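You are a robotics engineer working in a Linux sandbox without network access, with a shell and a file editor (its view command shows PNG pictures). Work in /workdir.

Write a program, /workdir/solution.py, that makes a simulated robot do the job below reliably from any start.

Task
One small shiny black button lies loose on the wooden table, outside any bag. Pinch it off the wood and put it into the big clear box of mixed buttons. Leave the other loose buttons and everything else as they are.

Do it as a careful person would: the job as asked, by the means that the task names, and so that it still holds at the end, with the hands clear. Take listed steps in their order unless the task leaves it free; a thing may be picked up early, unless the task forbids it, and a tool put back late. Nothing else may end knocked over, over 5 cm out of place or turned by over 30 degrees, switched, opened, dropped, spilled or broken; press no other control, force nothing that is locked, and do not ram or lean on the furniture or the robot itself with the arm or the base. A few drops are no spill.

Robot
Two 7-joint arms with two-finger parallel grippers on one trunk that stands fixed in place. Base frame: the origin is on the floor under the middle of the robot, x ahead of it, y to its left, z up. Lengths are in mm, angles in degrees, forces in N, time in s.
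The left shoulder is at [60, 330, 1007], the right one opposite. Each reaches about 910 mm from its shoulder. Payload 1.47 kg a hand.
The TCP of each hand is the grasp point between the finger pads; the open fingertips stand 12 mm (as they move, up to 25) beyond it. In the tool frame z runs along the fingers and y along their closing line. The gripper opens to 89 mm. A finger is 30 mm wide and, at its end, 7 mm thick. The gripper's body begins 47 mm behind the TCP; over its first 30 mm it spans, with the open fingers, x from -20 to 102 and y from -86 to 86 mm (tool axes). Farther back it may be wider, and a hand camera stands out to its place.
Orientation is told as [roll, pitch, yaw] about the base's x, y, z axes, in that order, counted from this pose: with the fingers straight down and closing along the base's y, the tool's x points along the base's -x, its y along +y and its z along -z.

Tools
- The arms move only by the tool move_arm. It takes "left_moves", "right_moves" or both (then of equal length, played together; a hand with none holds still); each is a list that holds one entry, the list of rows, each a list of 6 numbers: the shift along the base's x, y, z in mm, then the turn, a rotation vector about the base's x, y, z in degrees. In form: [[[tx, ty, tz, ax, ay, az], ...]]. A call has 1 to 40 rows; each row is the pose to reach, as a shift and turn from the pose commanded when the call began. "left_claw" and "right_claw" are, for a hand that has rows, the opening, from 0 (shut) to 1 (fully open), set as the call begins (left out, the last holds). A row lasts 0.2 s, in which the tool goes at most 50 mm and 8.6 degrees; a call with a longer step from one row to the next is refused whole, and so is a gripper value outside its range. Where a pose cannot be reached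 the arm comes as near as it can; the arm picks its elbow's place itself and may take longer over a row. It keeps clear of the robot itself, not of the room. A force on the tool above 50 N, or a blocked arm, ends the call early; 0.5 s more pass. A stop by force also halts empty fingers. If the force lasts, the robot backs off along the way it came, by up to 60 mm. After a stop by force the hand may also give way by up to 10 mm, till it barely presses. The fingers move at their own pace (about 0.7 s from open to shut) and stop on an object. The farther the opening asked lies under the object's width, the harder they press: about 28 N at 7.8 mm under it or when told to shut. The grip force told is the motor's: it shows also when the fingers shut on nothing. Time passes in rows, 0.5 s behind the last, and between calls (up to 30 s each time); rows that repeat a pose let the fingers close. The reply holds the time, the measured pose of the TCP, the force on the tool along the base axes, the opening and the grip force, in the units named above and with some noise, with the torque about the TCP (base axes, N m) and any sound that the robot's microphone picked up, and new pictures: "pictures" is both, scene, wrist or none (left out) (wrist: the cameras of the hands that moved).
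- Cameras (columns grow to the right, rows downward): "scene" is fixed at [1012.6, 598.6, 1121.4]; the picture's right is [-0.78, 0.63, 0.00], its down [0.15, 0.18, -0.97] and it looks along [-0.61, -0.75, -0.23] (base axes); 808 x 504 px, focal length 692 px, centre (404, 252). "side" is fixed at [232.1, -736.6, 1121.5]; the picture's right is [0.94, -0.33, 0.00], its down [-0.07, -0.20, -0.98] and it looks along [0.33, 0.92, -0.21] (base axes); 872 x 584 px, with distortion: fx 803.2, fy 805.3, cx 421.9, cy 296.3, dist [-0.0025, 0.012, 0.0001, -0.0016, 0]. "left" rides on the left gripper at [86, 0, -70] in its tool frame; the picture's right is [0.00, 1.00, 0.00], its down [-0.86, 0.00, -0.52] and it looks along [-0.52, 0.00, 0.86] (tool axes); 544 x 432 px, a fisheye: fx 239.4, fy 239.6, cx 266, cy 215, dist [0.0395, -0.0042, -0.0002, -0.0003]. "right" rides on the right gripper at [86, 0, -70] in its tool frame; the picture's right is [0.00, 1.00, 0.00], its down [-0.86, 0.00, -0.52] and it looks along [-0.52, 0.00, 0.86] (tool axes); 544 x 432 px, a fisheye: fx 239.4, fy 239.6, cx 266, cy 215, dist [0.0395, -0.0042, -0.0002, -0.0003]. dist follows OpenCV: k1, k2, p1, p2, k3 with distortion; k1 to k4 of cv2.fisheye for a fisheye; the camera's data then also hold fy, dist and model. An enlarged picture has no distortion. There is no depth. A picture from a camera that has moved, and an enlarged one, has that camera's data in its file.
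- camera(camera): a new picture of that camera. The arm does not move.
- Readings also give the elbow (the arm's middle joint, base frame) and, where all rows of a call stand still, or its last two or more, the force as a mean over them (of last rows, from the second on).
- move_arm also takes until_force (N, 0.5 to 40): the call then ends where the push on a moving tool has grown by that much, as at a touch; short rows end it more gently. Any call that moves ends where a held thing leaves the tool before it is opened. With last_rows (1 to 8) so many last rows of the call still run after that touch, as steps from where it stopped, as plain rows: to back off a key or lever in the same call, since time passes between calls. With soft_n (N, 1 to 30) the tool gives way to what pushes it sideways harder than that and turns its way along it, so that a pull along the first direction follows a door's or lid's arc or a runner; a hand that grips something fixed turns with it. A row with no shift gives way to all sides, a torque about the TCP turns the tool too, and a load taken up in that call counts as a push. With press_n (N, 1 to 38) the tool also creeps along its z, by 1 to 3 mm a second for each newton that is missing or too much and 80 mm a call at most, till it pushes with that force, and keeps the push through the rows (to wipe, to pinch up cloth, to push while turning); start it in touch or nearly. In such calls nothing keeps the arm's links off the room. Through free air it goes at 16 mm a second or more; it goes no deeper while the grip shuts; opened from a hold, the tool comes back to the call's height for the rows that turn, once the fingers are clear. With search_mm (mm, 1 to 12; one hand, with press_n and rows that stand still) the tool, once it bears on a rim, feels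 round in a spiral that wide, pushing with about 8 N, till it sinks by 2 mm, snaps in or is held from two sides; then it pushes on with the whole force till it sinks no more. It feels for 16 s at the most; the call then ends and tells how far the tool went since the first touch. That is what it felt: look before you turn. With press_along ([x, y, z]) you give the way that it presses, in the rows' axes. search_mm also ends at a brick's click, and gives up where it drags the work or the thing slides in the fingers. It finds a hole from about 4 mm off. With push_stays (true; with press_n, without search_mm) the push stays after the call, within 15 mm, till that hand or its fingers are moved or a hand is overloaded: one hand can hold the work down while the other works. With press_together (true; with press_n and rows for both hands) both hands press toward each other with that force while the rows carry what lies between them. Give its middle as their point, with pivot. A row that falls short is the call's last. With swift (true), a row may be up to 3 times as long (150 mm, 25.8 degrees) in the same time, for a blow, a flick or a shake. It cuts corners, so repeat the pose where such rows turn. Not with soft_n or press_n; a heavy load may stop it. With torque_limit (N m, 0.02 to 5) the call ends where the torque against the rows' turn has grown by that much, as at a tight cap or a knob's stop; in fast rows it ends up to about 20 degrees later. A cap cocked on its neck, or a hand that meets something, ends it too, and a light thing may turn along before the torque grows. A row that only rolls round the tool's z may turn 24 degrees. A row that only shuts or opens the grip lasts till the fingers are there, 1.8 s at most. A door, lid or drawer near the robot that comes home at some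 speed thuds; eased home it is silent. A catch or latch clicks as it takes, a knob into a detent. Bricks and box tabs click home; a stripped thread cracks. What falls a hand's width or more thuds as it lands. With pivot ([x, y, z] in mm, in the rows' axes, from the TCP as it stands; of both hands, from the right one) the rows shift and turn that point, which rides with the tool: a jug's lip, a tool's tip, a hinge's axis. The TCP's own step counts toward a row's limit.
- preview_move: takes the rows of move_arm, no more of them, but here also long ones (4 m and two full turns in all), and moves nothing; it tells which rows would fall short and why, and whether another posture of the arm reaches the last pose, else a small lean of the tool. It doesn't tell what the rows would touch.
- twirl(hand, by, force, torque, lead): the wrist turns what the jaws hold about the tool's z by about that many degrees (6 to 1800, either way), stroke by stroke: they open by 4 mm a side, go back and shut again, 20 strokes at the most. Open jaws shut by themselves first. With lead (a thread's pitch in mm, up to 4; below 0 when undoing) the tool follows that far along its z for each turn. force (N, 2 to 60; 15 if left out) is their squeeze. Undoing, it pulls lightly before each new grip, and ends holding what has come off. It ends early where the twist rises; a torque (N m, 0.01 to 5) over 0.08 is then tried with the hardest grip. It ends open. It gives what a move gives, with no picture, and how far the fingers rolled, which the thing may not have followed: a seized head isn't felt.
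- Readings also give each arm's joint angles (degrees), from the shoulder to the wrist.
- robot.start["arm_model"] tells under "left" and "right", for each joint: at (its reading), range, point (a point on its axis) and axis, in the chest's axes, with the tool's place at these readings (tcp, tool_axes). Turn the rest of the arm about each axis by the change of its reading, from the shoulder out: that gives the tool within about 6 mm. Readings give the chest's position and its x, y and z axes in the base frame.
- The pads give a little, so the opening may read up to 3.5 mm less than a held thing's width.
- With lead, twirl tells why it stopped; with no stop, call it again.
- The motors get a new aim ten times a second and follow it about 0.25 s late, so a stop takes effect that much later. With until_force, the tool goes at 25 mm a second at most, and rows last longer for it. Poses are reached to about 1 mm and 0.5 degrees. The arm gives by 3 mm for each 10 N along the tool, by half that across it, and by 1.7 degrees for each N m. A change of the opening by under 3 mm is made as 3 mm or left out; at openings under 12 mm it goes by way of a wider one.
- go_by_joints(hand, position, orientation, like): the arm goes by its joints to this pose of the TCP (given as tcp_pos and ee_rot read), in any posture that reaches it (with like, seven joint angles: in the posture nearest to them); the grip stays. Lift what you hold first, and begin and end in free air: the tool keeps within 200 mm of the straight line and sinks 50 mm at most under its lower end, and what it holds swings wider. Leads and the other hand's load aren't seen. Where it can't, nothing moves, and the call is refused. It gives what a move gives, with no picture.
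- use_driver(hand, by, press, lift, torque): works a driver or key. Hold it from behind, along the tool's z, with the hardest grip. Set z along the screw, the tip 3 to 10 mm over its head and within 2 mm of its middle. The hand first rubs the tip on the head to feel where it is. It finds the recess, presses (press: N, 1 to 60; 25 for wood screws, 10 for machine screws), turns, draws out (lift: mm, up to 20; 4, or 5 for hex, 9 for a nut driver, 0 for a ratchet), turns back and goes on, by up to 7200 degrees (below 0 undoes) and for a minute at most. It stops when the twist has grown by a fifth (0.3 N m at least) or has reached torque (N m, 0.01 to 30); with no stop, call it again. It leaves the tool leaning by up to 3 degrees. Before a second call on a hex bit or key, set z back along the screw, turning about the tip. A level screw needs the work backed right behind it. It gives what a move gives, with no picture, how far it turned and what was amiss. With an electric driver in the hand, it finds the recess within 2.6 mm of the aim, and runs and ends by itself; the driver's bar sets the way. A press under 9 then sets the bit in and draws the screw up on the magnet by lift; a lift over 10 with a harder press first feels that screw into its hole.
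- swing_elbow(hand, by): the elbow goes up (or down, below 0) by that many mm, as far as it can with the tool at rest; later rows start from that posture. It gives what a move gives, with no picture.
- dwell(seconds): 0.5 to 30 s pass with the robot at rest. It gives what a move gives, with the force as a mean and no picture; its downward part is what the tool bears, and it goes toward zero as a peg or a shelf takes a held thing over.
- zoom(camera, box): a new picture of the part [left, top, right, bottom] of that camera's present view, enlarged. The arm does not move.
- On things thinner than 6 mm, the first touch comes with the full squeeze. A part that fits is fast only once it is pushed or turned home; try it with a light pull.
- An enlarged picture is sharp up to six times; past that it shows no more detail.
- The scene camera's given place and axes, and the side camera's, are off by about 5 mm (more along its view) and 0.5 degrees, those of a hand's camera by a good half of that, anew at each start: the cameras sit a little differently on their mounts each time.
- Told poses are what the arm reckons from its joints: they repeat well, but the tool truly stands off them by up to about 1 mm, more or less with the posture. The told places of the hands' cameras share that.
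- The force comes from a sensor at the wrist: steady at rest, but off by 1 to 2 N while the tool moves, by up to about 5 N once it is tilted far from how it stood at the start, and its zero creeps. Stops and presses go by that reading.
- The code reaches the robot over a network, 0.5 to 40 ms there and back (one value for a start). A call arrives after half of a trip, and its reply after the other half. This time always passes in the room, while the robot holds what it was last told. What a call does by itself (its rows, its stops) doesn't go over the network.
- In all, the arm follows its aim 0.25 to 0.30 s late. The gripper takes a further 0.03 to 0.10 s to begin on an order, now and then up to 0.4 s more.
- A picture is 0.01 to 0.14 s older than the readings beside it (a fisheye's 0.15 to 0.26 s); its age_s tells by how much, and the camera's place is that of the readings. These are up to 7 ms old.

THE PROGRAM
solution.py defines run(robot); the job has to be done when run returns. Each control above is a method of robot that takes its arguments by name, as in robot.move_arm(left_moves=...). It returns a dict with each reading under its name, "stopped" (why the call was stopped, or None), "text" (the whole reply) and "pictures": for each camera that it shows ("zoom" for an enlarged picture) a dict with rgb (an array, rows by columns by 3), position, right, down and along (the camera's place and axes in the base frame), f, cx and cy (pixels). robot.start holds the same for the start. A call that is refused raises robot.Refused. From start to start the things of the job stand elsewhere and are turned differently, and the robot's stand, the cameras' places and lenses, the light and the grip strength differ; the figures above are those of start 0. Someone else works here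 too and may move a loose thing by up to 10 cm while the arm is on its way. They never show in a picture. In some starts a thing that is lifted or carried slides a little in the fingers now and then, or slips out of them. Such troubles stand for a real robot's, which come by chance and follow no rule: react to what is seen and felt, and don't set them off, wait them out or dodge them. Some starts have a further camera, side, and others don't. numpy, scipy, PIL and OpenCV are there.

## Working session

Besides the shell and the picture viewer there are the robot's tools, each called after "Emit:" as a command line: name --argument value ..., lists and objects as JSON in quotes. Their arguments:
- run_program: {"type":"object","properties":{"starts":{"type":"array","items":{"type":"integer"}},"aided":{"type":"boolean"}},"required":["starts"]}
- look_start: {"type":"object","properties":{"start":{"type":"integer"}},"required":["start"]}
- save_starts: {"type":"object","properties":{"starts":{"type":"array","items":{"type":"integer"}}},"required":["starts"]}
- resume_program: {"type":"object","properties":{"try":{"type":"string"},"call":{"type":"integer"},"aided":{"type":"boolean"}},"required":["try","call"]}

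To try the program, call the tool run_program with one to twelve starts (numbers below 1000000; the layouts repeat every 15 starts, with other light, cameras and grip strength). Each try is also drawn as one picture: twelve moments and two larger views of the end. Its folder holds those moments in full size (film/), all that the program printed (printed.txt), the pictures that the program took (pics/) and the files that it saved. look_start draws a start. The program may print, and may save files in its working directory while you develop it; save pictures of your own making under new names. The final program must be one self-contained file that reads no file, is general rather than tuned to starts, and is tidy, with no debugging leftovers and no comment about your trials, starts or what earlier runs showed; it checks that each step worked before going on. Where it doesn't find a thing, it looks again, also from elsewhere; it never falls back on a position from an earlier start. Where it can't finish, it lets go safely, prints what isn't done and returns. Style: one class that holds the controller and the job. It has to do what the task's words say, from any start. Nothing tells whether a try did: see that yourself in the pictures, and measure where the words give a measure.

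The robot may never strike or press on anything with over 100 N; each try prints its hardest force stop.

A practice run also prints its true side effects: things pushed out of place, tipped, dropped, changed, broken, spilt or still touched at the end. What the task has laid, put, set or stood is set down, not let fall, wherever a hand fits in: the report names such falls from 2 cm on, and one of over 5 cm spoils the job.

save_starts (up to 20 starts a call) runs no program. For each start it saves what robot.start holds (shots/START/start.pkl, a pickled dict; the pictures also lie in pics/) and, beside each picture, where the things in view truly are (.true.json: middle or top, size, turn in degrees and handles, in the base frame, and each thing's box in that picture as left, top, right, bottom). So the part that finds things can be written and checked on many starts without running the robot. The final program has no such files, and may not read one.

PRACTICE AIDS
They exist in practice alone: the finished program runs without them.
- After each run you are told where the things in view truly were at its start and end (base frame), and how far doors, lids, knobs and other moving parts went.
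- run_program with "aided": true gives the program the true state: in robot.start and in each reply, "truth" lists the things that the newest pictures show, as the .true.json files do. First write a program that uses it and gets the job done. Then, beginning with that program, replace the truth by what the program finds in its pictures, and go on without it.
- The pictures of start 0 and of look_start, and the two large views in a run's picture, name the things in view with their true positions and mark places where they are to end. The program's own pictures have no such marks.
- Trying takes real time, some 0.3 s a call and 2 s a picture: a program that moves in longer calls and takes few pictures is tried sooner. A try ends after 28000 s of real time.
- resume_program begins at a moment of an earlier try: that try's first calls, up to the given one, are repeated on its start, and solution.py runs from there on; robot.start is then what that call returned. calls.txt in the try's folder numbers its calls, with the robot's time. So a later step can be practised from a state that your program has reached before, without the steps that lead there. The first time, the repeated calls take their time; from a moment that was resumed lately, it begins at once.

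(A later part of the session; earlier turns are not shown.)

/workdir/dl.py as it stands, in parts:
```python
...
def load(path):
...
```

```bash
cd /workdir; cat job.py
```

```text
"""Pinch the loose black button off the table and set it down in the box of mixed buttons.

The left hand does the job; the right one stands aside and keeps its camera on the box.
Lengths are in mm, angles in degrees and forces in N.
"""
import cv2
import numpy as np
from scipy import ndimage
from scipy.spatial.transform import Rotation

# The things of the job.
BUTTON_WIDTH, BUTTON_THICKNESS = 12.0, 3.0
BOX_SIZE, BOX_HEIGHT = np.array([262.0, 178.0]), 78.0

# The hand, in tool axes.
TOOL_DOWN = np.diag([-1.0, 1.0, -1.0])
CAMERA_MOUNT = np.array([86.0, 0.0, -70.0])
FULL_OPENING, OPENING = 89.0, 24.0
TIP = 25.3  # how far the fingertips stand beyond the TCP at small openings
FINGER_WIDTH, FINGER_THICKNESS = 30.0, 7.0
TIP_EDGE = 13.1  # x of the fingertips' outline as the hand's camera sees it
# Its parts as (height over the fingertips, least x, most x, half width along y).
HAND_PARTS = [(0, -15, 15, 19), (17, -15, 15, 27), (38, -20, 20, 45), (45, -20, 20, 58),
              (72, -30, 40, 62), (85, -30, 102, 62)]

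# The arms.
SHOULDERS = {"left": (60.0, 330.0), "right": (60.0, -330.0)}
UPRIGHT_REACH = 705.0  # how far from its shoulder an arm holds the tool upright
HAND_LENGTH = 220.0  # reach gained for each radian that the tool leans out

# Where the hands look from, as (x, y, yaw); the left hand's places come in stereo pairs.
LOOK_Z = 1040.0
WATCH_POST = (620.0, -350.0, 5.0)
LOOKOUTS = [((650.0, 130.0, 45.0), (530.0, 150.0, 45.0)),
            ((700.0, 330.0, 45.0), (600.0, 390.0, 45.0)),
            ((400.0, 300.0, 90.0), (400.0, 180.0, 90.0)),
            ((620.0, 0.0, 10.0), (500.0, 0.0, 10.0))]
ELBOW_UP = [20.0, 0.0, 0.0, 100.0, 0.0, 80.0, -115.0]  # a posture far from the joints' ends
MAP_CENTRE, MAP_HALF, MAP_STEP = (620.0, 100.0), 480.0, 3.0

WOOD, FILM = 0.28, 0.12  # least warmth of bare wood, and of wood seen through film
BOX_MATCH = 0.45  # least score of a fit that counts as the box
STRAY = 150.0  # how far the button may have gone from where it was last known to be
CLEARANCE = 10.0  # kept between the moving hand and whatever is under it
CROSSING = BOX_HEIGHT + 7.0  # height of the fingertips as they carry the button over the rim
HOVER = BOX_HEIGHT + 25.0  # fingertips this high pass well over everything on the table
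HEAP_GAP = 3.0  # left between the fingertips and the highest buttons in the box
TOUCH = 3.0
ATTEMPTS = 12


def turn(yaw):
    cos, sin = np.cos(np.radians(yaw)), np.sin(np.radians(yaw))
    return np.array([[cos, -sin], [sin, cos]])


def tool_plane(yaw):
    """The x and y axes of the upright tool, as columns in the base's x and y."""
    return turn(yaw) @ TOOL_DOWN[:2, :2]


def square_grid(centre, half, step):
    ticks = np.arange(-half, half + step / 2, step)
    return np.dstack(np.meshgrid(centre[0] + ticks, centre[1] + ticks, indexing="ij"))


def at_height(points, z):
    return np.concatenate([points, np.full((*np.shape(points)[:-1], 1), z)], axis=-1)


def lean(places, hand="left"):
    """Rotation vectors (radians) that lean the tool out as far as it takes to reach places."""
    outward = np.asarray(places)[..., :2] - SHOULDERS[hand]
    distance = np.linalg.norm(outward, axis=-1, keepdims=True)
    angle = np.clip((distance - UPRIGHT_REACH) / HAND_LENGTH, 0.0, 0.7)
    return angle * np.cross(at_height(outward / distance, 0.0), [0.0, 0.0, 1.0])


def tip_drop(place):
    """How far the lower fingertip hangs under the TCP at this place."""
    angle = np.linalg.norm(lean(place))
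    return TIP * np.cos(angle) + (OPENING / 2 + FINGER_THICKNESS) * np.sin(angle)


def sample(layer, grid, points):
    """The values that a layer over a square grid has at these points."""
    cells = (points - grid[0, 0]) / (grid[1, 0, 0] - grid[0, 0, 0])
    return ndimage.map_coordinates(layer, np.moveaxis(cells, -1, 0), order=0, mode="nearest")


def peak(score):
    return np.unravel_index(np.argmax(score), score.shape)


def blur(image, sigma):
    return cv2.GaussianBlur(image.astype(np.float32), (0, 0), sigma)


def mean_under(image, mask):
    """For each pixel, the image's mean under the mask centred on it."""
    kernel = (mask / mask.sum()).astype(np.float32)
    return cv2.filter2D(image.astype(np.float32), -1, kernel, borderType=cv2.BORDER_CONSTANT)


def morph(mask, operation, diameter):
    size = int(round(diameter)) | 1
    disc = cv2.getStructuringElement(cv2.MORPH_ELLIPSE, (size, size))
    return cv2.morphologyEx(mask.astype(np.uint8), operation, disc) > 0


def warmth(image):
    """Red against blue, whatever the brightness: high on wood, 0 on grey, below 0 on blue."""
    return (image[..., 0] - image[..., 2]) / (image[..., 0] + image[..., 2] + 12.0)


def woody(image, least=WOOD):
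    red, green, blue = np.moveaxis(image, -1, 0)
    hue = (green - blue) / np.maximum(red - blue, 1.0)
    return (warmth(image) > least) & (hue > 0.25) & (hue < 0.85)


def detail(image, fine, coarse):
    grey = np.log(image.mean(axis=-1) + 12.0)
    return blur(grey, fine) - blur(grey, coarse)


def project(picture, points):
    """Pixel columns and rows of base-frame points, and whether they lie in the picture."""
    axes = np.array([picture["right"], picture["down"], picture["along"]])
    x, y, z = np.moveaxis((points - picture["position"]) @ axes.T, -1, 0)
    radius = np.hypot(x, y) + 1e-9
    angle = np.arctan2(radius, z)
    if picture.get("model") == "fisheye":
        reach = angle * np.polyval([*picture["dist"][::-1], 1.0], angle ** 2)
    else:
        reach = radius / np.maximum(z, 1e-3)
    column = picture["cx"] + picture["f"] * reach * x / radius
    row = picture["cy"] + picture.get("fy", picture["f"]) * reach * y / radius
    rows, columns = picture["rgb"].shape[:2]
    inside = (column > 0) & (column < columns - 1) & (row > 0) & (row < rows - 1)
    return column, row, inside & (angle < np.radians(61.0))


def behind_hand(picture, points):
    """Which points the hand, opened to OPENING, hides from its own camera."""
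    x, y, z = np.moveaxis((points - picture["position"]) @ picture["tool"], -1, 0)
    scale = (CAMERA_MOUNT[0] - FINGER_WIDTH / 2) / np.maximum(-x, 1e-6)
    across, depth = np.abs(y * scale), CAMERA_MOUNT[2] + z * scale
    fingers = across < np.interp(depth, [-30, -15, 5, TIP], [62, 34, 29, 22])
    return (depth < -30) | (fingers & (depth < TIP + 5))


def colours_at(picture, points):
    column, row, inside = project(picture, points)
    image = cv2.remap(picture["rgb"], np.float32(column), np.float32(row), cv2.INTER_LINEAR)
    return image.astype(np.float32), inside


def top_view(picture, grid, z):
    """The picture laid onto a level grid at height z, and where it shows that grid."""
    points = at_height(grid, z)
    image, inside = colours_at(picture, points)
    return image, inside & ~behind_hand(picture, points)


def likeness(pair, grid, z):
    """How well two pictures agree at each grid point, if what they show there is at height z."""
    (first, seen_first), (second, seen_second) = (top_view(p, grid, z) for p in pair)
    a, b = detail(first, 0.7, 4.0), detail(second, 0.7, 4.0)
    spread = np.sqrt((blur(a * a, 3.0) + 1e-4) * (blur(b * b, 3.0) + 1e-4))
    return blur(a * b, 3.0) / spread * (seen_first & seen_second), woody(first) & woody(second)


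def table_height(pair, grid):
    """The height at which the wood in two pictures agrees best, or None."""
    levels = np.arange(LOOK_Z - 500.0, LOOK_Z - 150.0, 3.0)
    scores = []
    for z in levels:
        agreement, wood = likeness(pair, grid, z)
        scores.append(agreement[wood].sum() / max(wood.sum(), 2000))
    return levels[np.argmax(scores)] if max(scores) > 0.4 else None


def stereo_heights(pair, grid, table_z, step):
    """How high over the table the things on a grid stand; NaN where the pictures don't tell."""
    heights = np.arange(0.0, BOX_HEIGHT + 8.0, step)
    agreement = np.array([likeness(pair, grid, table_z + height)[0] for height in heights])
    return np.where(agreement.max(axis=0) > 0.6, heights[agreement.argmax(axis=0)], np.nan)


def fit_box(picture, grid, table_z):
    """(score, middle, yaw) of the best bright rim of the box's size around a busy filling."""
    step = grid[1, 0, 0] - grid[0, 0, 0]
    image, seen = top_view(picture, grid, table_z + BOX_HEIGHT)
    slope = np.gradient(blur(np.log(image[..., 2] + 15.0), 3.0 / step), step)
    hessian = np.array([np.gradient(part, step) for part in slope])
    busy = np.sqrt(blur(detail(image, 1.5 / step, 6.0 / step) ** 2, 6.0 / step)) * seen
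    busy = np.minimum(busy / np.percentile(busy[seen], 95), 1.0)
    around = square_grid((0.0, 0.0), 56 * step, step)
    best = (0.0, None, None)
    for yaw in range(-90, 90, 2):
        outward = np.abs(around @ turn(yaw)) - BOX_SIZE / 2
        bends = [np.einsum("i,ijkl,j->kl", axis, hessian, axis) for axis in turn(yaw).T]
        rim = 0.0
        for across, along in ((0, 1), (1, 0)):
            ridge = np.clip((-bends[across] - np.abs(bends[along])) / 0.005, 0.0, 1.0) * seen
            sides = (np.abs(outward[..., across] + 4.0) < 2.0) & (outward[..., along] < -30.0)
            rim = rim + mean_under(ridge, sides) / 2
        score = rim * mean_under(busy, (outward < -25.0).all(axis=-1))
        if score.max() > best[0]:
            best = (score.max(), grid[peak(score)], yaw)
    return best


def black_buttons(picture, centre, half, table_z):
    """Every dark, colourless spot of the button's size that has wood or film around it."""
    step = 0.4
    grid = square_grid(centre, half, step)
    image, seen = top_view(picture, grid, table_z + BUTTON_THICKNESS)
    image = blur(image, 1.0)
    red = image[..., 0]
    ground = cv2.morphologyEx(red, cv2.MORPH_CLOSE, np.ones((int(22 / step),) * 2, np.uint8))
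    dark = seen & ((red < 0.45 * ground) | ((red < 0.62 * ground) & (warmth(image) < 0.2)))
    dark = morph(morph(dark, cv2.MORPH_CLOSE, 2.0 / step), cv2.MORPH_OPEN, 2.4 / step)
    labels = ndimage.label(dark)[0]
    pad, found = int(8 / step), []
    for label, bounds in enumerate(ndimage.find_objects(labels), 1):
        if any(part.start < pad or part.stop > len(grid) - pad for part in bounds):
            continue
        window = tuple(slice(part.start - pad, part.stop + pad) for part in bounds)
        spot, patch = labels[window] == label, image[window]
        points = grid[window][spot]
        if not 20.0 < len(points) * step ** 2 < 260.0:
            continue
        spread, axes = np.linalg.eigh(np.cov(points.T))
        width, length = 4 * np.sqrt(np.abs(spread))
        inward, outward = (ndimage.distance_transform_edt(side) * step for side in (spot, ~spot))
        ring = (outward > 2.5) & (outward < 7.0)
        core = np.median(patch[inward > inward.max() / 2], axis=0)
        around = np.median(patch[ring], axis=0)
        free = woody(patch, FILM)[ring].mean()
        if (9.5 < length < 21.0 and free > 0.7 and seen[window][ring].mean() > 0.9
                and -0.2 < warmth(core) < 0.55 * warmth(around)
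                and core.max() < 0.55 * around.mean()):
            found.append({"place": points.mean(axis=0), "width": width, "axis": axes[:, 1],
                          "free": free, "on_wood": woody(patch)[ring].mean() > 0.8})
    return found


def between_jaws(picture, opening, aim, on_edge):
    """The button's tool x and y near `aim`, measured from the fingertips around it, or None."""
    grid = square_grid((0.0, 0.0), 32.0, 0.25)
    points = picture["tcp"] + at_height(grid, TIP) @ picture["tool"].T
    image = blur(colours_at(picture, points)[0], 1.0)
    # The ground is warmer than the button and the fingers, or, where film covers it, brighter.
    ground = np.maximum(warmth(image), 0.0) + 0.3 * np.log(image[..., 0] + 12.0)
    x, y = np.moveaxis(grid, -1, 0)
    back, out = TIP_EDGE - x, np.abs(y) - opening / 2
    tips = (back > 0) & (back < 4) & (out > 0) & (out < FINGER_THICKNESS)
    beside = (back > -3) & (back < 4) & (out > -3) & (out < FINGER_THICKNESS + 4) & ~tips
    score = mean_under(ground, beside) - mean_under(ground, tips)
    score *= np.abs(grid).max(axis=-1) < 10.0
    if score.max() < 0.18:
        return None
    camera_error = grid[peak(score)]
    if on_edge:
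        outline, parallax = np.maximum(np.abs(x) - 6.5, np.abs(y) - BUTTON_THICKNESS / 2), 5.5
    else:
        outline, parallax = np.hypot(x, y) - BUTTON_WIDTH / 2, 3.0
    places = grid - camera_error + [parallax, 0.0]
    in_gap = (np.abs(places - aim) < [10.0, opening / 2 - 4.0]).all(axis=-1)
    score = mean_under(ground, (outline > 0.5) & (outline < 2)) - mean_under(ground, outline < 0)
    score *= in_gap
    return places[peak(score)] if score.max() > 0.18 else None


def hand_underside(yaw, margin):
    """Points under the hand's parts, from the TCP, and their heights over the fingertips."""
    points = square_grid((0.0, 0.0), 120.0, MAP_STEP).reshape(-1, 2)
    x, y = (points @ tool_plane(yaw)).T
    heights = np.full(len(points), np.inf)
    for height, least, most, half in reversed(HAND_PARTS):
        heights[(x > least - margin) & (x < most + margin) & (np.abs(y) < half + margin)] = height
    return points[np.isfinite(heights)], heights[np.isfinite(heights)]


def sight_lines():
    """Points on the camera's lines of sight to the fingertips: tool x and y, and height."""
    tips = np.array([[TIP_EDGE + 4.0, side * (OPENING / 2 + 4.0), 0.0] for side in (-1, 0, 1)])
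    camera = [*CAMERA_MOUNT[:2], TIP - CAMERA_MOUNT[2]]
    lines = tips + np.linspace(0.2, 1.0, 20)[:, None, None] * (camera - tips)
    return lines[..., :2], lines[..., 2]


class ButtonJob:
    def __init__(self, robot):
        self.robot = robot
        self.state = robot.start
        self.yaw = 0.0
        self.map = square_grid(MAP_CENTRE, MAP_HALF, MAP_STEP)
        self.wood = np.zeros(self.map.shape[:2], bool)
        self.relief = np.full(self.map.shape[:2], np.nan)  # heights over the table
        self.inland = None  # distances from the table's edge, below 0 off the table
        self.seen_z = None  # the table's height as the left camera sees it
        self.table_z = None  # the same, until the fingers have felt it
        self.box = None  # its middle and yaw
        self.heap_top = None  # how high the buttons lie in the box
        self.landing = None  # a broad, high place on them, in the box's axes
        self.last_place = np.full(2, np.inf)  # where the button was last seen or held
        self.missed_yaws = []

    # Moving

    def tcp(self, hand="left"):
        return np.array(self.state[f"{hand}_tcp_pos"], float)

    def attitude(self, hand="left"):
        return Rotation.from_euler("xyz", self.state[f"{hand}_ee_rot"], degrees=True)

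    def opening(self):
        return self.state["left_gripper_width"]

    def holding(self):
        return self.state["left_gripper_force"] > 5.0 and 1.2 < self.opening() < BUTTON_WIDTH + 2.0

    def tip_height(self):
        return self.tcp()[2] - tip_drop(self.tcp()) - self.table_z
< truncated lines 329-421 >
...       labels = ndimage.label(morph(self.wood, cv2.MORPH_OPEN, 15.0 / MAP_STEP))[0]
        areas = np.bincount(labels.ravel(), weights=labels.ravel() > 0)
        boards = np.argwhere((areas > 0.1 * areas.max())[labels])[:, ::-1].astype(np.int32)
        table = cv2.fillConvexPoly(np.zeros(labels.shape, np.uint8), cv2.convexHull(boards), 1)
        self.inland = MAP_STEP * (ndimage.distance_transform_edt(table)
                                  - ndimage.distance_transform_edt(1 - table))

    def map_relief(self, pair):
        """Add a stereo pair to the map of how high things stand on the table."""
        self.relief = np.fmin(self.relief, stereo_heights(pair, self.map, self.seen_z, 4.0))

    def measure_heap(self, pair):
        """Find how high the buttons lie in the box and where to lay one more; False if unclear."""
        (middle, yaw), step = self.box, 1.2
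        grid = square_grid(middle, 84.0, step)
        heights, inside = stereo_heights(pair, grid, self.seen_z, 1.0), -self.outside_box(grid)
        if np.isfinite(heights[inside > 55.0]).mean() < 0.5:
            return False
        self.heap_top = min(np.nanpercentile(heights[inside > 55.0], 97), BOX_HEIGHT)
        depth = np.clip(np.nan_to_num(self.heap_top - heights, nan=15.0), 0.0, 15.0)
        fall = blur(depth, 9.0 / step) + OPENING / 2 * np.linalg.norm(lean(grid), axis=-1)
        self.landing = (grid[peak(np.where(inside > 62.0, -fall, -np.inf))] - middle) @ turn(yaw)
        return True

    def survey(self):
        """Map the table, find the box on it and measure how high the buttons lie in it."""
        for lookouts in LOOKOUTS:
            pair = [self.look_from(lookout) for lookout in lookouts]
            self.table_z = self.seen_z = self.seen_z or table_height(pair, self.map)
            if self.table_z is None:
                continue
            for picture in pair:
                self.map_wood(picture)
            self.map_relief(pair)
            fits = [fit_box(picture, self.map, self.table_z) for picture in pair]
            score, *self.box = max(fits, key=lambda fit: fit[0])
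            if score > BOX_MATCH and self.measure_heap(pair):
                return
        raise RuntimeError("the box of buttons was not found on the table")

    def follow_box(self):
        """Check with the right hand's camera that nobody has moved the box."""
        score, middle, yaw = fit_box(self.look("right"), self.map, self.table_z)
        if score > BOX_MATCH and np.linalg.norm(middle - self.box[0]) > 30.0:
            self.box = [middle, yaw]

    def outside_box(self, points):
        """How far points lie outside the box's rim, seen from above; below 0 inside."""
        middle, yaw = self.box
        return (np.abs((points - middle) @ turn(yaw)) - BOX_SIZE / 2).max(axis=-1)

    def spot_in_box(self):
        middle, yaw = self.box
        return middle + turn(yaw) @ self.landing

    def obstacles(self):
        """The map of how high things stand; what could not be measured counts as tall."""
        heights = np.where(self.wood | (self.inland < 2 * MAP_STEP), 0.0, self.relief)
        gap, nearest = ndimage.distance_transform_edt(np.isnan(heights), return_indices=True)
        heights = np.where(gap * MAP_STEP < 15.0, heights[tuple(nearest)], BOX_HEIGHT)
        heights = ndimage.median_filter(heights, size=5)
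        heights[self.outside_box(self.map) < 0.0] = BOX_HEIGHT
        return np.minimum(heights, BOX_HEIGHT)

    def buttons_on_table(self, picture, centre, half):
        """The black buttons on the table that an enlarged part of this picture shows."""
        close_up = self.enlarge(picture, centre, half, self.table_z)
        buttons = black_buttons(close_up, centre, half, self.table_z) if close_up else []
        return [{**button, "picture": close_up} for button in buttons
                if self.outside_box(button["place"]) > -10.0
                and sample(self.inland, self.map, button["place"][None])[0] > -5.0]

    def scan(self, picture):
        """Yield the black buttons in the left camera's view, going through it tile by tile."""
        pitch = 0.6 * (picture["position"][2] - self.table_z)
        ahead = picture["position"][:2] + 0.2 * pitch * turn(self.yaw)[:, 0]
        tiles = square_grid(ahead, pitch, pitch).reshape(-1, 2)
        for centre in sorted(tiles, key=lambda tile: np.linalg.norm(tile - ahead)):
            image, seen = top_view(picture, square_grid(centre, pitch / 2, 3.0), self.table_z)
            if (seen & woody(image)).mean() > 0.02:
                yield from self.buttons_on_table(picture, centre, pitch / 2 + 20.0)

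    def sightings(self):
        """Yield the black buttons seen from where the hand is, then from every lookout."""
        yield from self.scan(self.look())
        for lookouts in LOOKOUTS:
            pair = []
            for lookout in lookouts:
                pair.append(self.look_from(lookout))
                self.map_wood(pair[-1])
                yield from self.scan(pair[-1])
            self.map_relief(pair)

    def search(self):
        """The button on bare wood, else the likeliest one near where it was last; or None."""
        nearby = []
        for button in self.sightings():
            moved = np.linalg.norm(button["place"] - self.last_place)
            if button["on_wood"] or (moved < 2 * BUTTON_WIDTH and button["free"] > 0.9):
                return button
            if moved < STRAY:
                nearby.append(button)
        return max(nearby, key=lambda button: button["free"], default=None)

    # Pinching

    def plan_pinch(self, button, on_edge):
        """The yaw, and the button's place along the pads, that leave the hand the most room."""
        place, step = button["place"], 0.5
        grid = square_grid(place, 45.0, step)
        image, seen = top_view(button["picture"], grid, self.table_z)
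        warm = warmth(blur(image, 1.0))
        distance = np.linalg.norm(grid - place, axis=-1)
        ground = np.median(warm[(distance > 9.0) & (distance < 14.0)])
        foreign = seen & (warm < 0.72 * ground) & (distance > 9.0)
        foreign = morph(foreign, cv2.MORPH_OPEN, 1.5 / step) | (distance > 60.0)
        crowding = np.clip(1.0 - ndimage.distance_transform_edt(~foreign) * step / 5.0, 0.0, 1.0)
        sweep = square_grid((0.0, 0.0), OPENING / 2 + FINGER_THICKNESS, 1.0).reshape(-1, 2)
        sweep = sweep[np.abs(sweep[:, 0]) <= FINGER_WIDTH / 2]
        obstacles = self.obstacles()
        sight, sight_heights = sight_lines()
        plans = []
        for yaw in range(5, 185, 5):
            axes = tool_plane(yaw)
            points, heights = hand_underside(yaw, 0.0)
            points, heights = points[heights > 20.0], heights[heights > 20.0]
            # A button that shoots out of the jaws goes along their closing line.
            shot = sample(self.inland, self.map, place + np.outer([-40.0, 40.0], axes[:, 1])).min()
            cost = max(50.0 - shot, 0.0) / 5.0 + abs(yaw - 45.0) / 60.0
            cost += sum(abs(yaw - missed) < 15.0 for missed in self.missed_yaws)
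            if on_edge:
                cost += 1000.0 * (button["axis"] @ axes[:, 1]) ** 2
            for offset in range(-9, 10):
                centre = place - offset * axes[:, 0]
                clash = sample(obstacles, self.map, centre + points) - heights
                crowd = sample(crowding, grid, centre + sweep @ axes.T).sum()
                hidden = sample(obstacles, self.map, centre + sight @ axes.T) > sight_heights
                plans.append((cost + offset ** 2 / 12.0 + crowd / 8.0 + 4.0 * hidden.any()
                              + np.maximum(clash, 0.0).sum() / 20.0, yaw, offset))
        return min(plans)[1:]

    def straddle(self, place, yaw, offset, on_edge):
        """Stand the open fingers on the table on both sides of the button."""
        axes, aim = tool_plane(yaw), np.array([offset, 0.0])
        self.travel(self.over(place - axes @ aim, HOVER), yaw)
        for _ in range(3):
            if not self.feel_down(-20.0) or self.tip_height() > 18.0:
                return False
            tips = self.tcp() - [0.0, 0.0, TIP]
            picture = self.enlarge(self.look(), tips[:2], 30.0, tips[2])
            seen = between_jaws(picture, self.opening(), aim, on_edge)
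            if seen is None:
                return False
            error = seen - aim
            if np.abs(error).max() < 2.5:
                self.table_z = tips[2]
                return True
            self.travel([self.tcp() + [0.0, 0.0, 16.0], self.tcp() + [*(axes @ error), 16.0]])
        return False

    def pinch(self, button):
        """Look at the button from straight above, then take it between the fingertips."""
        self.last_place = place = button["place"]
        self.rise()
        aside = place - CAMERA_MOUNT[0] * tool_plane(self.yaw)[:, 0]
        self.travel(self.over(aside, HOVER), opening=OPENING)
        buttons = [seen for seen in self.buttons_on_table(self.look(), place, 70.0)
                   if np.linalg.norm(seen["place"] - place) < 30.0]
        if not buttons:
            return False
        button = max(buttons, key=lambda seen: seen["free"])
        on_edge = button["width"] < BUTTON_WIDTH / 2
        yaw, offset = self.plan_pinch(button, on_edge)
        if self.straddle(button["place"], yaw, offset, on_edge):
            self.stay(press_n=TOUCH)
            self.stay(4, opening=0.0, press_n=TOUCH)
            if self.holding() and (on_edge or self.opening() > BUTTON_WIDTH - 4.0):
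                return True
        self.missed_yaws.append(yaw)
        return False

    # Carrying

    def route(self, goal):
        """TCP positions of a low way to the goal, round tall things and back from the edge."""
        obstacles = self.obstacles()
        lowest = np.zeros_like(obstacles)
        points, heights = hand_underside(self.yaw, CLEARANCE)
        for height in np.unique(heights):
            cells = np.rint(points[heights == height] / MAP_STEP).astype(int) + 40
            footprint = np.zeros((81, 81), np.uint8)
            footprint[tuple(cells.T)] = 1
            lowest = np.maximum(lowest, cv2.dilate(obstacles, footprint) - height)
        toll = 1.0 + lowest / 10.0 + np.clip(50.0 - self.inland, 0.0, None) / 15.0
        toll += 20.0 * np.linalg.norm(lean(self.map), axis=-1)
        start = self.tcp()[:2]
        bends = square_grid((start + goal) / 2, 240.0, 15.0).reshape(-1, 1, 2)
        t = np.linspace(0.0, 1.0, 121)[:, None]
        curves = (1 - t) ** 2 * start + 2 * t * (1 - t) * bends + t ** 2 * goal
        steps = np.linalg.norm(np.gradient(curves, axis=1), axis=-1)
        best = np.argmin((sample(toll, self.map, curves) * steps).sum(axis=1))
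        curve, way = curves[best], np.cumsum(steps[best])
        needed = np.minimum(sample(lowest, self.map, curve) + CLEARANCE, CROSSING)
        stops, stride = np.linspace(way[0], way[-1], int(way[-1] / 22.0) + 2, retstep=True)
        # The arm lags behind its aim, so it starts to climb a whole stride early.
        return [self.over(curve[np.abs(way - stop).argmin()],
                          needed[(way > stop - stride / 2) & (way < stop + stride)].max())
                for stop in stops]

    def carry(self):
        """Take the button over the rim, as low as is safe all the way; False if it slips out."""
        self.follow_box()
        for _ in range(3):
            self.move(self.route(self.spot_in_box()))
            if self.holding():
                self.follow_box()
            if not self.holding():
                return False
            if self.outside_box(self.tcp()[:2]) < -40.0:
                return True
        raise RuntimeError("the hand did not get over the box")

    def study_heap(self):
        """Graze the heap, which settles at the first touch, and measure it again from close by."""
        (middle, yaw), height = self.box, self.heap_top + CLEARANCE
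        self.feel_down(self.heap_top)
        self.rise(height)
        aside, pair = middle - 35.0 * tool_plane(self.yaw)[:, 0], []
        for shift in (18.0, -18.0):
            self.move(self.over(aside + shift * turn(yaw)[:, 0], height))
            pair.append(self.look())
        self.measure_heap(pair)
        self.move(self.over(self.spot_in_box(), height))

    def set_down(self):
        """Lower the button to the heap and let go; fingers that dig in would bring others out."""
        self.study_heap()
        if self.holding():
            self.feel_down(self.heap_top + HEAP_GAP)
        if not self.holding():
            return False
        if self.tip_height() > self.heap_top + HEAP_GAP + 5.0:
            raise RuntimeError("the fingers did not get down to the buttons in the box")
        self.let_go()
        return True

    def wait_for_rest(self):
        """Draw back and watch the buttons in the box till they lie still."""
        grid, z = square_grid(self.box[0], 70.0, 1.0), self.seen_z + self.heap_top
        before = blur(top_view(self.look_from(LOOKOUTS[0][1]), grid, z)[0], 1.5)
        for _ in range(8):
            self.state = self.robot.dwell(seconds=15.0)
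            after = blur(top_view(self.look(), grid, z)[0], 1.5)
            if (np.abs(after - before).max(axis=-1) > 20.0).mean() < 0.003:
                return
            before = after

    def table_is_clear(self):
        """See that the button has not come out of the box as the heap came to rest."""
        self.wait_for_rest()
        return not any(button["on_wood"] for button in self.scan(self.look()))

    # The job

    def put_button_in_box(self):
        fell_over_box = False
        for _ in range(ATTEMPTS):
            button = self.search()
            if not button and fell_over_box:
                print("The button slipped out over the box and is nowhere on the table.")
                return
            if not button:
                raise RuntimeError("no loose black button was found on the table")
            if self.pinch(button) and self.carry() and self.set_down() and self.table_is_clear():
                return
            self.last_place = self.tcp()[:2]
            fell_over_box = self.outside_box(self.last_place) < CLEARANCE
            self.let_go()
        raise RuntimeError("the button would not stay in the fingers")

    def back_out(self):
        """Lay a button that is still held back on the table, and lift the hand clear."""
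        if self.holding():
            self.move(self.route(self.last_place))
            self.feel_down(-20.0)
        self.let_go()

    def run(self):
        try:
            self.get_ready()
            self.survey()
            self.put_button_in_box()
            print("Done: the black button is in the box.")
        except (RuntimeError, self.robot.Refused) as reason:
            print(f"Not done: the black button is not in the box, since {reason}.")
            self.back_out()


def run(robot):
    ButtonJob(robot).run()
```

```bash
cd /workdir; cat devwrap.py; echo -----; cat exp6.py; echo ----; cat dl.py; echo ----; cat t25.py; echo ---; cat mont.py; ls runs | tail -30
```

```text
# ---- development wrapper ----
import pickle, time as _time, sys as _sys
_run = run
class _Proxy:
    def __init__(s, r):
        s._r = r; s.start = r.start; s.Refused = r.Refused; s.log = [("start", "start", {}, r.start)]; s.f = open("log.txt", "w")
    def __getattr__(s, n):
        def f(**k):
            fr = _sys._getframe(1); names = []
            while fr and fr.f_code.co_name not in ("run", "put_button_in_box"): names.append(fr.f_code.co_name); fr = fr.f_back
            tag = "/".join(x for x in names[::-1] if x not in ("play", "<listcomp>", "move"))
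            o = getattr(s._r, n)(**k)
            s.log.append((tag, n, k, o))
            b = [(t["centre"], t.get("tilt")) for t in o.get("truth", []) or [] if t["name"] == "small button" and t["size"][0] == 12.0][:1] if o.get("pictures") else ""
            rows = len((k.get("left_moves") or [[]])[0])
            print(len(s.log) - 1, tag, n, rows or "", o.get("time_s"), (o.get("stopped") or "")[:75], o.get("left_tcp_pos", ""), o.get("left_ee_rot", [""] * 3)[2], o.get("left_contact_force", ""), o.get("left_gripper_width", ""), o.get("left_gripper_force", ""), b or "", file=s.f, flush=True)
            return o
        return f
def _trace(cls, name, px, show=False):
    g = getattr(cls, name) if cls else globals()[name]
    def w(*a, **k):
        r = g(*a, **k)
        with np.printoptions(precision=1, suppress=True):
            extra = ""
            if name in ("carry", "set_down", "pinch", "table_is_clear"):
                j = a[0]; extra = f"h={j.tip_height():.0f} w={j.state['left_gripper_width']} out={j.outside_box(j.tcp()[:2]):.0f} heap={j.heap_top}"
                px.short.append(f"{name}:{(f'ok({j.heap_top:.0f})' if name == 'set_down' else 'ok') if r else 'NO(' + extra + ')'}")
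            if name == "measure_heap":
                j = a[0]; extra = f"top={j.heap_top:.0f} at {j.landing}"; px.short.append(extra if r else "heap:NO")
            if name == "buttons_on_table":
                if r: print("   >> seen", [{k: v for k, v in b.items() if k != "picture"} for b in r], file=px.f, flush=True)
            else: print("   >>", name, np.array(r).round(0).tolist() if name == "route" else r, extra, file=px.f, flush=True)
        return r
    if cls: setattr(cls, name, w)
    else: globals()[name] = w
def run(robot):
    px = _Proxy(robot); px.short = []
    for n in ("measure_heap", "plan_pinch", "route", "buttons_on_table", "carry", "set_down", "pinch", "table_is_clear"): _trace(ButtonJob, n, px)
    for n in ("between_jaws", "fit_box", "table_height"): _trace(None, n, px)
    try: _run(px)
    finally:
        print(" ".join(px.short))
        for t, n, k, o in px.log:
            for p in o.get("pictures", {}).values(): p["rgb"] = cv2.imencode(".jpg", p["rgb"], [1, 97])[1]
        pickle.dump(px.log, open("log.pkl", "wb"))
-----

def run(robot):
    j = ButtonJob(robot); j.get_ready(); j.survey(); print("top", j.heap_top)
    mid = j.box[0]; ax = turn(j.box[1])[:, 0]
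    P = mid - 126 * ax
    j.travel(j.over(P, 100), opening=0.0)
    print(j.feel_down(70.0), j.tip_height(), j.seen_z, j.state["left_contact_force"])
    j.state = robot.dwell(seconds=1.0)
    pair = [j.look_from(l) for l in LOOKOUTS[0]]; j.measure_heap(pair); print("after rim", j.heap_top)
    j.travel(j.over(j.spot_in_box(), 100), opening=0.0)
    print(j.feel_down(j.heap_top - 3), j.tip_height(), j.state["left_contact_force"])
    for k in range(4):
        pair = [j.look_from(l) for l in LOOKOUTS[0]]; j.measure_heap(pair); print(j.state["time_s"], "after graze", j.heap_top, j.landing.round())
        j.state = robot.dwell(seconds=10.0)
----
import pickle,cv2,numpy as np,glob
from scipy.spatial.transform import Rotation as Rot
import job as J
np.set_printoptions(suppress=True,precision=2,linewidth=200)
def load(path):
    L=pickle.load(open(path+'/log.pkl','rb')); pics=[]; last=None
    for i,(t,n,k,o) in enumerate(L):
        if 'left_tcp_pos' in o: last=o
        for c,p in o.get('pictures',{}).items():
            p['rgb']=cv2.imdecode(p['rgb'],1) if p['rgb'].ndim<3 else p['rgb']
            if c in('left','zoom','right') and i:
                h='right' if c=='right' else 'left'
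                p.update(tool=Rot.from_euler('xyz',last[h+'_ee_rot'],degrees=True).as_matrix()@J.TOOL_DOWN,tcp=np.array(last[h+'_tcp_pos']),width=last[h+'_gripper_width'],tag=t,i=i,cam=c,truth=o.get('truth'))
                pics.append(p)
    return L,pics
def button(L):
    return np.array(L[0][3]['truth'][0]['centre'])
----
from dl import *; from mont import mont
import sys
ims=[]
for r in sys.argv[1:]:
    L,P=load('runs/'+r)
    box=np.array([t for t in L[0][3]['truth'] if t['name']=='button box'][0]['centre'])
    g=J.square_grid(box[:2],130,.6)
    sel=[p for p in P if p['cam']=='left'][1:2]+[p for p in P if p['cam']=='right'][-2:]+[p for p in P if p['cam']=='left'][-1:]
    for p in sel:
        im=np.clip(J.colours_at(p,J.at_height(g,800.))[0],0,255).astype(np.uint8)[::-1,::-1,::-1].copy()
        cv2.putText(im,f"{r} {p['cam']} {p['i']}",(2,18),0,.6,(0,255,255),2); ims.append(im)
mont(ims,'v/m.png',4,420)
---
import sys,cv2,numpy as np,os
def mont(fs,out,cols=4,W=480):
    ims=[]
    for f in fs:
        im=cv2.imread(f) if isinstance(f,str) else f
        s=W/max(im.shape[:2]); im=cv2.resize(im,None,fx=s,fy=s,interpolation=cv2.INTER_AREA)
        c=np.zeros((W,W,3),np.uint8); c[:im.shape[0],:im.shape[1]]=im[:W,:W]
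        if isinstance(f,str): cv2.putText(c,os.path.basename(f)[:-4],(5,18),0,.6,(0,255,255),2)
        ims.append(c)
    while len(ims)%cols: ims.append(ims[0]*0)
    cv2.imwrite(out,np.vstack([np.hstack(ims[i:i+cols]) for i in range(0,len(ims),cols)]))
if __name__=='__main__': mont(sys.argv[4:],sys.argv[1],int(sys.argv[2]),int(sys.argv[3]))
015_start35
015_start36
015_start37
015_start4
016_start4
017_start4
018_start13
018_start30
018_start35
018_start37
018_start39
019_start35
020_start30
021_start30
021_start37
022_start13
022_start23
022_start27
022_start29
022_start32
022_start4
023_start29
023_start30
023_start35
023_start37
023_start39
023_start4
024_start29
025_start29
025_start30
```

```bash
cd /workdir; sed -n 325,425p job.py
```

```text
    def tip_height(self):
        return self.tcp()[2] - tip_drop(self.tcp()) - self.table_z

    def over(self, place, height):
        """The TCP position that puts the fingertips this high over a place on the table."""
        return np.array([*place, self.table_z + height + tip_drop(place)])

    def rows(self, points, yaw, hand="left", step=45.0):
        """Rows that take a hand through these TCP positions, fingers down, at this yaw."""
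        twist = Rotation.from_euler("z", yaw, degrees=True) * self.attitude(hand).inv()
        rows = [np.zeros(6)]
        for point in np.reshape(points, (-1, 3)):
            swing = (Rotation.from_rotvec(lean(point, hand)) * twist).as_rotvec(degrees=True)
            goal = np.array([point - self.tcp(hand), swing]).ravel()
            way, angle = np.linalg.norm((goal - rows[-1]).reshape(2, 3), axis=1)
            rows.extend(np.linspace(rows[-1], goal, int(max(way / step, angle / 8.0)) + 2)[1:])
        return np.array(rows[1:]).tolist()

    def play(self, rows, hand="left", opening=None, **options):
        """Play rows on one hand; returns why the call stopped early, if it did."""
        options[f"{hand}_moves"] = [rows]
        if opening is not None:
            options[f"{hand}_claw"] = opening / FULL_OPENING
        self.state = self.robot.move_arm(**options)
        return self.state["stopped"]

    def move(self, points, yaw=None, step=45.0, **options):
        self.yaw = self.yaw if yaw is None else yaw
        return self.play(self.rows(points, self.yaw, step=step), **options)

    def travel(self, points, yaw=None, **options):
        """A move through free air, in which nothing may stop the hand."""
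        stopped = self.move(points, yaw, **options)
        if stopped:
            raise RuntimeError(f"the hand was stopped on its way ({stopped})")

    def stay(self, count=1, **options):
        return self.play([[0.0] * 6] * count, **options)

    def rise(self, height=HOVER, **options):
        if self.table_z is not None and self.tip_height() < height - 2.0:
            self.move(self.over(self.tcp()[:2], height), **options)

    def feel_down(self, lowest):
        """Go straight down till the fingers touch; False if they meet nothing over `lowest`."""
        return bool(self.move(self.over(self.tcp()[:2], lowest), step=4.0, until_force=TOUCH))

    def let_go(self):
        """Open the fingers a little and draw them out, gently at first."""
        self.stay(5, opening=OPENING)
        if self.table_z is not None:
            self.rise(min(self.tip_height() + 24.0, HOVER), step=3.0)
            self.rise()

    def get_ready(self):
        post = [*WATCH_POST[:2], LOOK_Z + 60.0]
        self.play(self.rows(post, WATCH_POST[2], "right"), "right", OPENING)
        x, y, yaw = LOOKOUTS[0][1]
        try:
            self.state = self.robot.go_by_joints(hand="left", position=[x, y, LOOK_Z],
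                                                 orientation=[0.0, 0.0, yaw], like=ELBOW_UP)
        except self.robot.Refused:
            print("The left arm goes on in the posture that it has.")

    # Looking

    def placed(self, picture, hand):
        """The picture, with the pose of the hand that took it."""
        tool = self.attitude(hand).as_matrix() @ TOOL_DOWN
        return {**picture, "tcp": self.tcp(hand), "tool": tool}

    def look(self, hand="left"):
        """A picture from a hand's camera, once the arms have come to rest."""
        self.state = self.robot.dwell(seconds=0.5)
        return self.placed(self.robot.camera(camera=hand)["pictures"][hand], hand)

    def look_from(self, lookout):
        self.rise()
        self.travel([*lookout[:2], LOOK_Z], lookout[2], opening=OPENING)
        return self.look()

    def enlarge(self, picture, centre, half, z):
        """A sharp picture of a level square in the left camera's view, or None if out of view."""
        column, row, inside = project(picture, at_height(square_grid(centre, half, half / 10), z))
        if inside.mean() < 0.15:
            return None
        box = [int(column[inside].min()), int(row[inside].min()),
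               int(column[inside].max()) + 1, int(row[inside].max()) + 1]
        return self.placed(self.robot.zoom(camera="left", box=box)["pictures"]["zoom"], "left")

    def map_wood(self, picture):
        """Add a picture to the maps of the bare wood and of the table's edge."""
        image, seen = top_view(picture, self.map, self.table_z)
        self.wood |= seen & woody(blur(image, 0.7))
        labels = ndimage.label(morph(self.wood, cv2.MORPH_OPEN, 15.0 / MAP_STEP))[0]
        areas = np.bincount(labels.ravel(), weights=labels.ravel() > 0)
        boards = np.argwhere((areas > 0.1 * areas.max())[labels])[:, ::-1].astype(np.int32)
        table = cv2.fillConvexPoly(np.zeros(labels.shape, np.uint8), cv2.convexHull(boards), 1)
        self.inland = MAP_STEP * (ndimage.distance_transform_edt(table)
                                  - ndimage.distance_transform_edt(1 - table))
```

```bash
cd /workdir; for r in 025_start29 025_start30 023_start29 023_start37; do echo == $r; ls runs/$r; cat runs/$r/printed.txt | head -30; done; cat runs/023_start29/log.txt | tail -50 | cut -c1-220
```

```text
== 025_start29
calls.txt
film
film.png
pics
printed.txt
solution.py
top 71.0
True 71.0 747.0 [-0.4, 0.2, 1.4]
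after rim 72.0
False 68.75454156742592 [0.1, 0.1, -0.2]
40.7 after graze 71.0 [ 3. 13.]
56.9 after graze 72.0 [ 4. 14.]
73.1 after graze 71.0 [-31. -27.]
89.9 after graze 71.0 [ 3. 14.]
== 025_start30
calls.txt
film
film.png
pics
printed.txt
solution.py
top 69.0
True 72.70000000000005 744.0 [0.4, -0.3, 0.8]
after rim 69.0
False 65.52551183489982 [-0.1, -0.1, 0.3]
39.4 after graze 61.0 [-4. 13.]
55.6 after graze 62.0 [-4. 16.]
71.1 after graze 61.0 [-4. 13.]
86.5 after graze 61.0 [-4. 13.]
== 023_start29
calls.txt
film
film.png
log.pkl
log.txt
pics
printed.txt
solution.py
Done: the black button is in the box.
top=71 at [-31.  -26.6] pinch:ok carry:ok top=75 at [10.4 10. ] set_down:ok(75) table_is_clear:ok
== 023_start37
calls.txt
film
film.png
log.pkl
log.txt
pics
printed.txt
solution.py
Done: the black button is in the box.
top=68 at [1.  9.3] pinch:ok carry:ok top=59 at [-48.2  10.2] set_down:ok(59) table_is_clear:ok
   >> between_jaws [-3.   1.5] 
21 w/pinch/straddle/travel move_arm 2 31.5  [419.2, 187.8, 782.0] 44.9 [-0.1, -0.2, 0.5] 23.7 0.1 
22 w/pinch/straddle/feel_down move_arm 8 33.3 stopped in row 6 (left hand): the force on the tool changed by as much as w [420.3, 187.6, 765.8] 44.9 [-0.1, 0.1, 1.0] 23.7 0.1 
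23 w/pinch/straddle/look dwell  34.3  [420.3, 187.7, 765.8] 44.9 [0.1, -0.2, 0.4] 23.7 0.1 
24 w/pinch/straddle/look camera  None       [([421.0, 186.0, 741.0], 0)]
25 w/pinch/straddle/enlarge zoom  None       [([421.0, 186.0, 741.0], 0)]
   >> between_jaws [ 0.2 -0.8] 
26 w/pinch/stay move_arm 1 35.2  [420.4, 187.6, 765.8] 44.9 [-0.5, 0.3, 3.0] 24.0 0.6 
27 w/pinch/stay move_arm 4 36.9  [420.6, 187.5, 766.0] 44.9 [-0.4, 0.2, 3.3] 12.2 28.0 
   >> pinch True h=0 w=12.2 out=263 heap=71.0
28 w/carry/follow_box/look dwell  38.0  [420.6, 187.5, 766.1] 44.9 [-0.3, 0.2, 3.3] 12.2 27.8 
29 w/carry/follow_box/look camera  None       [([420.0, 187.0, 742.0], 2)]
   >> fit_box (np.float32(0.7406426), array([719., -77.]), -44) 
   >> route [[421.0, 188.0, 776.0], [441.0, 186.0, 776.0], [459.0, 177.0, 776.0], [476.0, 165.0, 776.0], [492.0, 151.0, 776.0], [506.0, 137.0, 776.0], [521.0, 122.0, 776.0], [535.0, 107.0, 776.0], [547.0, 93.0, 776.0], [
30 w/carry move_arm 19 43.7  [674.3, -71.2, 851.7] 45.0 [-0.1, 0.3, 0.2] 12.2 27.8 
31 w/carry/follow_box/look dwell  44.7  [674.0, -71.2, 852.1] 45.0 [-0.3, 0.3, 0.2] 12.2 27.4 
32 w/carry/follow_box/look camera  None       [([676.0, -73.0, 827.0], 6)]
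   >> fit_box (np.float32(0.6726039), array([719., -74.]), -44) 
   >> carry True h=84 w=12.2 out=-62 heap=71.0
33 w/set_down/study_heap/feel_down move_arm 4 47.3  [674.7, -71.4, 839.3] 45.5 [0.1, 0.3, 0.7] 12.2 27.9 
34 w/set_down/study_heap/rise move_arm 1 48.3  [674.5, -71.5, 849.7] 45.0 [0.0, 0.0, 0.5] 12.2 28.1 
35 w/set_down/study_heap move_arm 3 49.5  [753.6, -61.3, 851.9] 46.0 [0.2, 0.5, 0.3] 12.2 28.2 
36 w/set_down/study_heap/look dwell  50.5  [753.3, -61.4, 851.5] 46.0 [0.0, 0.3, 0.3] 12.2 28.0 
37 w/set_down/study_heap/look camera  None       [([761.0, -66.0, 828.0], 22)]
38 w/set_down/study_heap move_arm 2 51.5  [727.6, -36.9, 850.6] 45.6 [0.3, -0.2, 0.7] 12.2 28.1 
39 w/set_down/study_heap/look dwell  52.6  [727.9, -36.7, 850.5] 45.6 [0.2, -0.2, 0.5] 12.2 28.0 
40 w/set_down/study_heap/look camera  None       [([733.0, -39.0, 826.0], 13)]
   >> measure_heap True top=75 at [10.4 10. ]
41 w/set_down/study_heap move_arm 1 53.8  [730.6, -74.2, 850.9] 46.0 [-0.2, -0.3, 0.3] 12.2 27.5 
42 w/set_down/feel_down move_arm 1 54.6  [730.3, -74.4, 849.8] 46.0 [0.0, 0.0, -0.1] 12.2 28.1 
43 w/set_down/let_go/stay move_arm 5 56.3  [730.3, -74.4, 849.9] 46.0 [0.0, 0.1, 0.0] 24.3 0.1 
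44 w/set_down/let_go/rise move_arm 8 58.5  [730.7, -74.1, 873.7] 45.5 [-0.2, -0.2, -0.2] 24.3 0.0 
   >> set_down True h=103 w=24.3 out=-79 heap=75.0
45 w/table_is_clear/wait_for_rest/look_from/travel move_arm 8 61.4  [530.5, 149.1, 1038.9] 44.8 [0.0, 0.2, 0.3] 24.3 0.0 
46 w/table_is_clear/wait_for_rest/look_from/look dwell  62.4  [530.5, 149.1, 1039.0] 44.8 [0.2, 0.2, 0.2] 24.3 0.2 
47 w/table_is_clear/wait_for_rest/look_from/look camera  None       [([393.0, 68.0, 345.0], 83)]
48 w/table_is_clear/wait_for_rest dwell  78.0  [530.5, 149.1, 1039.0] 44.8 [0.1, 0.1, 0.2] 24.3 0.0 
49 w/table_is_clear/wait_for_rest/look dwell  79.0  [530.5, 149.1, 1039.0] 44.8 [0.2, 0.2, 0.1] 24.3 0.0 
50 w/table_is_clear/wait_for_rest/look camera  None       [([32.0, 90.0, 6.0], 90)]
51 w/table_is_clear/look dwell  80.1  [530.5, 149.1, 1039.0] 44.8 [0.3, 0.2, 0.2] 24.3 0.0 
52 w/table_is_clear/look camera  None       [([32.0, 90.0, 6.0], 90)]
53 w/table_is_clear/<genexpr>/scan/w/buttons_on_table/enlarge zoom  None       [([32.0, 90.0, 6.0], 90)]
54 w/table_is_clear/<genexpr>/scan/w/buttons_on_table/enlarge zoom  None       [([32.0, 90.0, 6.0], 90)]
55 w/table_is_clear/<genexpr>/scan/w/buttons_on_table/enlarge zoom  None       [([32.0, 90.0, 6.0], 90)]
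56 w/table_is_clear/<genexpr>/scan/w/buttons_on_table/enlarge zoom  None       [([32.0, 90.0, 6.0], 90)]
57 w/table_is_clear/<genexpr>/scan/w/buttons_on_table/enlarge zoom  None       [([32.0, 90.0, 6.0], 90)]
58 w/table_is_clear/<genexpr>/scan/w/buttons_on_table/enlarge zoom  None       [([32.0, 90.0, 6.0], 90)]
59 w/table_is_clear/<genexpr>/scan/w/buttons_on_table/enlarge zoom  None       [([32.0, 90.0, 6.0], 90)]
60 w/table_is_clear/<genexpr>/scan/w/buttons_on_table/enlarge zoom  None       [([32.0, 90.0, 6.0], 90)]
   >> table_is_clear True h=273 w=24.3 out=157 heap=75.0
```

```bash
cd /workdir; cat > t30.py <<'EOF'
import pickle,glob
for r in sorted(glob.glob('runs/0[12]*')):
    try: L=pickle.load(open(r+'/log.pkl','rb'))
    except Exception: continue
    h=[(i,t[-28:],o.get('heard')) for i,(t,n,k,o) in enumerate(L) if o.get('heard')]
    if h: print(r,h)
print(L[5][3].keys())
EOF
python3 t30.py; cat runs/025_start30/calls.txt | head -40 | cut -c1-160
```

```text
runs/015_start4 [(30, 'w/carry', 'thud')]
runs/023_start29 [(48, 'table_is_clear/wait_for_rest', 'thud, thud')]
dict_keys(['stopped', 'text', 'taken', 'truth', 'pictures'])
1 2.6 s move_arm
2 4.8 s go_by_joints
3 6.0 s move_arm
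4 7.0 s dwell
5 7.0 s camera
6 8.3 s move_arm
7 9.3 s dwell
8 9.4 s camera
9 17.8 s move_arm
10 20.2 s move_arm
11 21.7 s dwell
12 22.5 s move_arm
13 24.0 s move_arm
14 25.0 s dwell
15 25.1 s camera
16 26.2 s move_arm
17 27.3 s dwell
18 27.3 s camera
19 29.6 s move_arm
20 32.0 s move_arm
21 33.6 s move_arm
22 36.1 s move_arm
23 37.1 s dwell
24 37.2 s camera
25 38.3 s move_arm
26 39.4 s dwell
27 39.4 s camera
28 50.2 s dwell
29 52.3 s move_arm
30 53.3 s dwell
31 53.3 s camera
32 54.6 s move_arm
33 55.6 s dwell
34 55.6 s camera
35 66.5 s dwell
36 67.6 s move_arm
37 68.6 s dwell
38 68.7 s camera
39 70.1 s move_arm
40 71.1 s dwell
```

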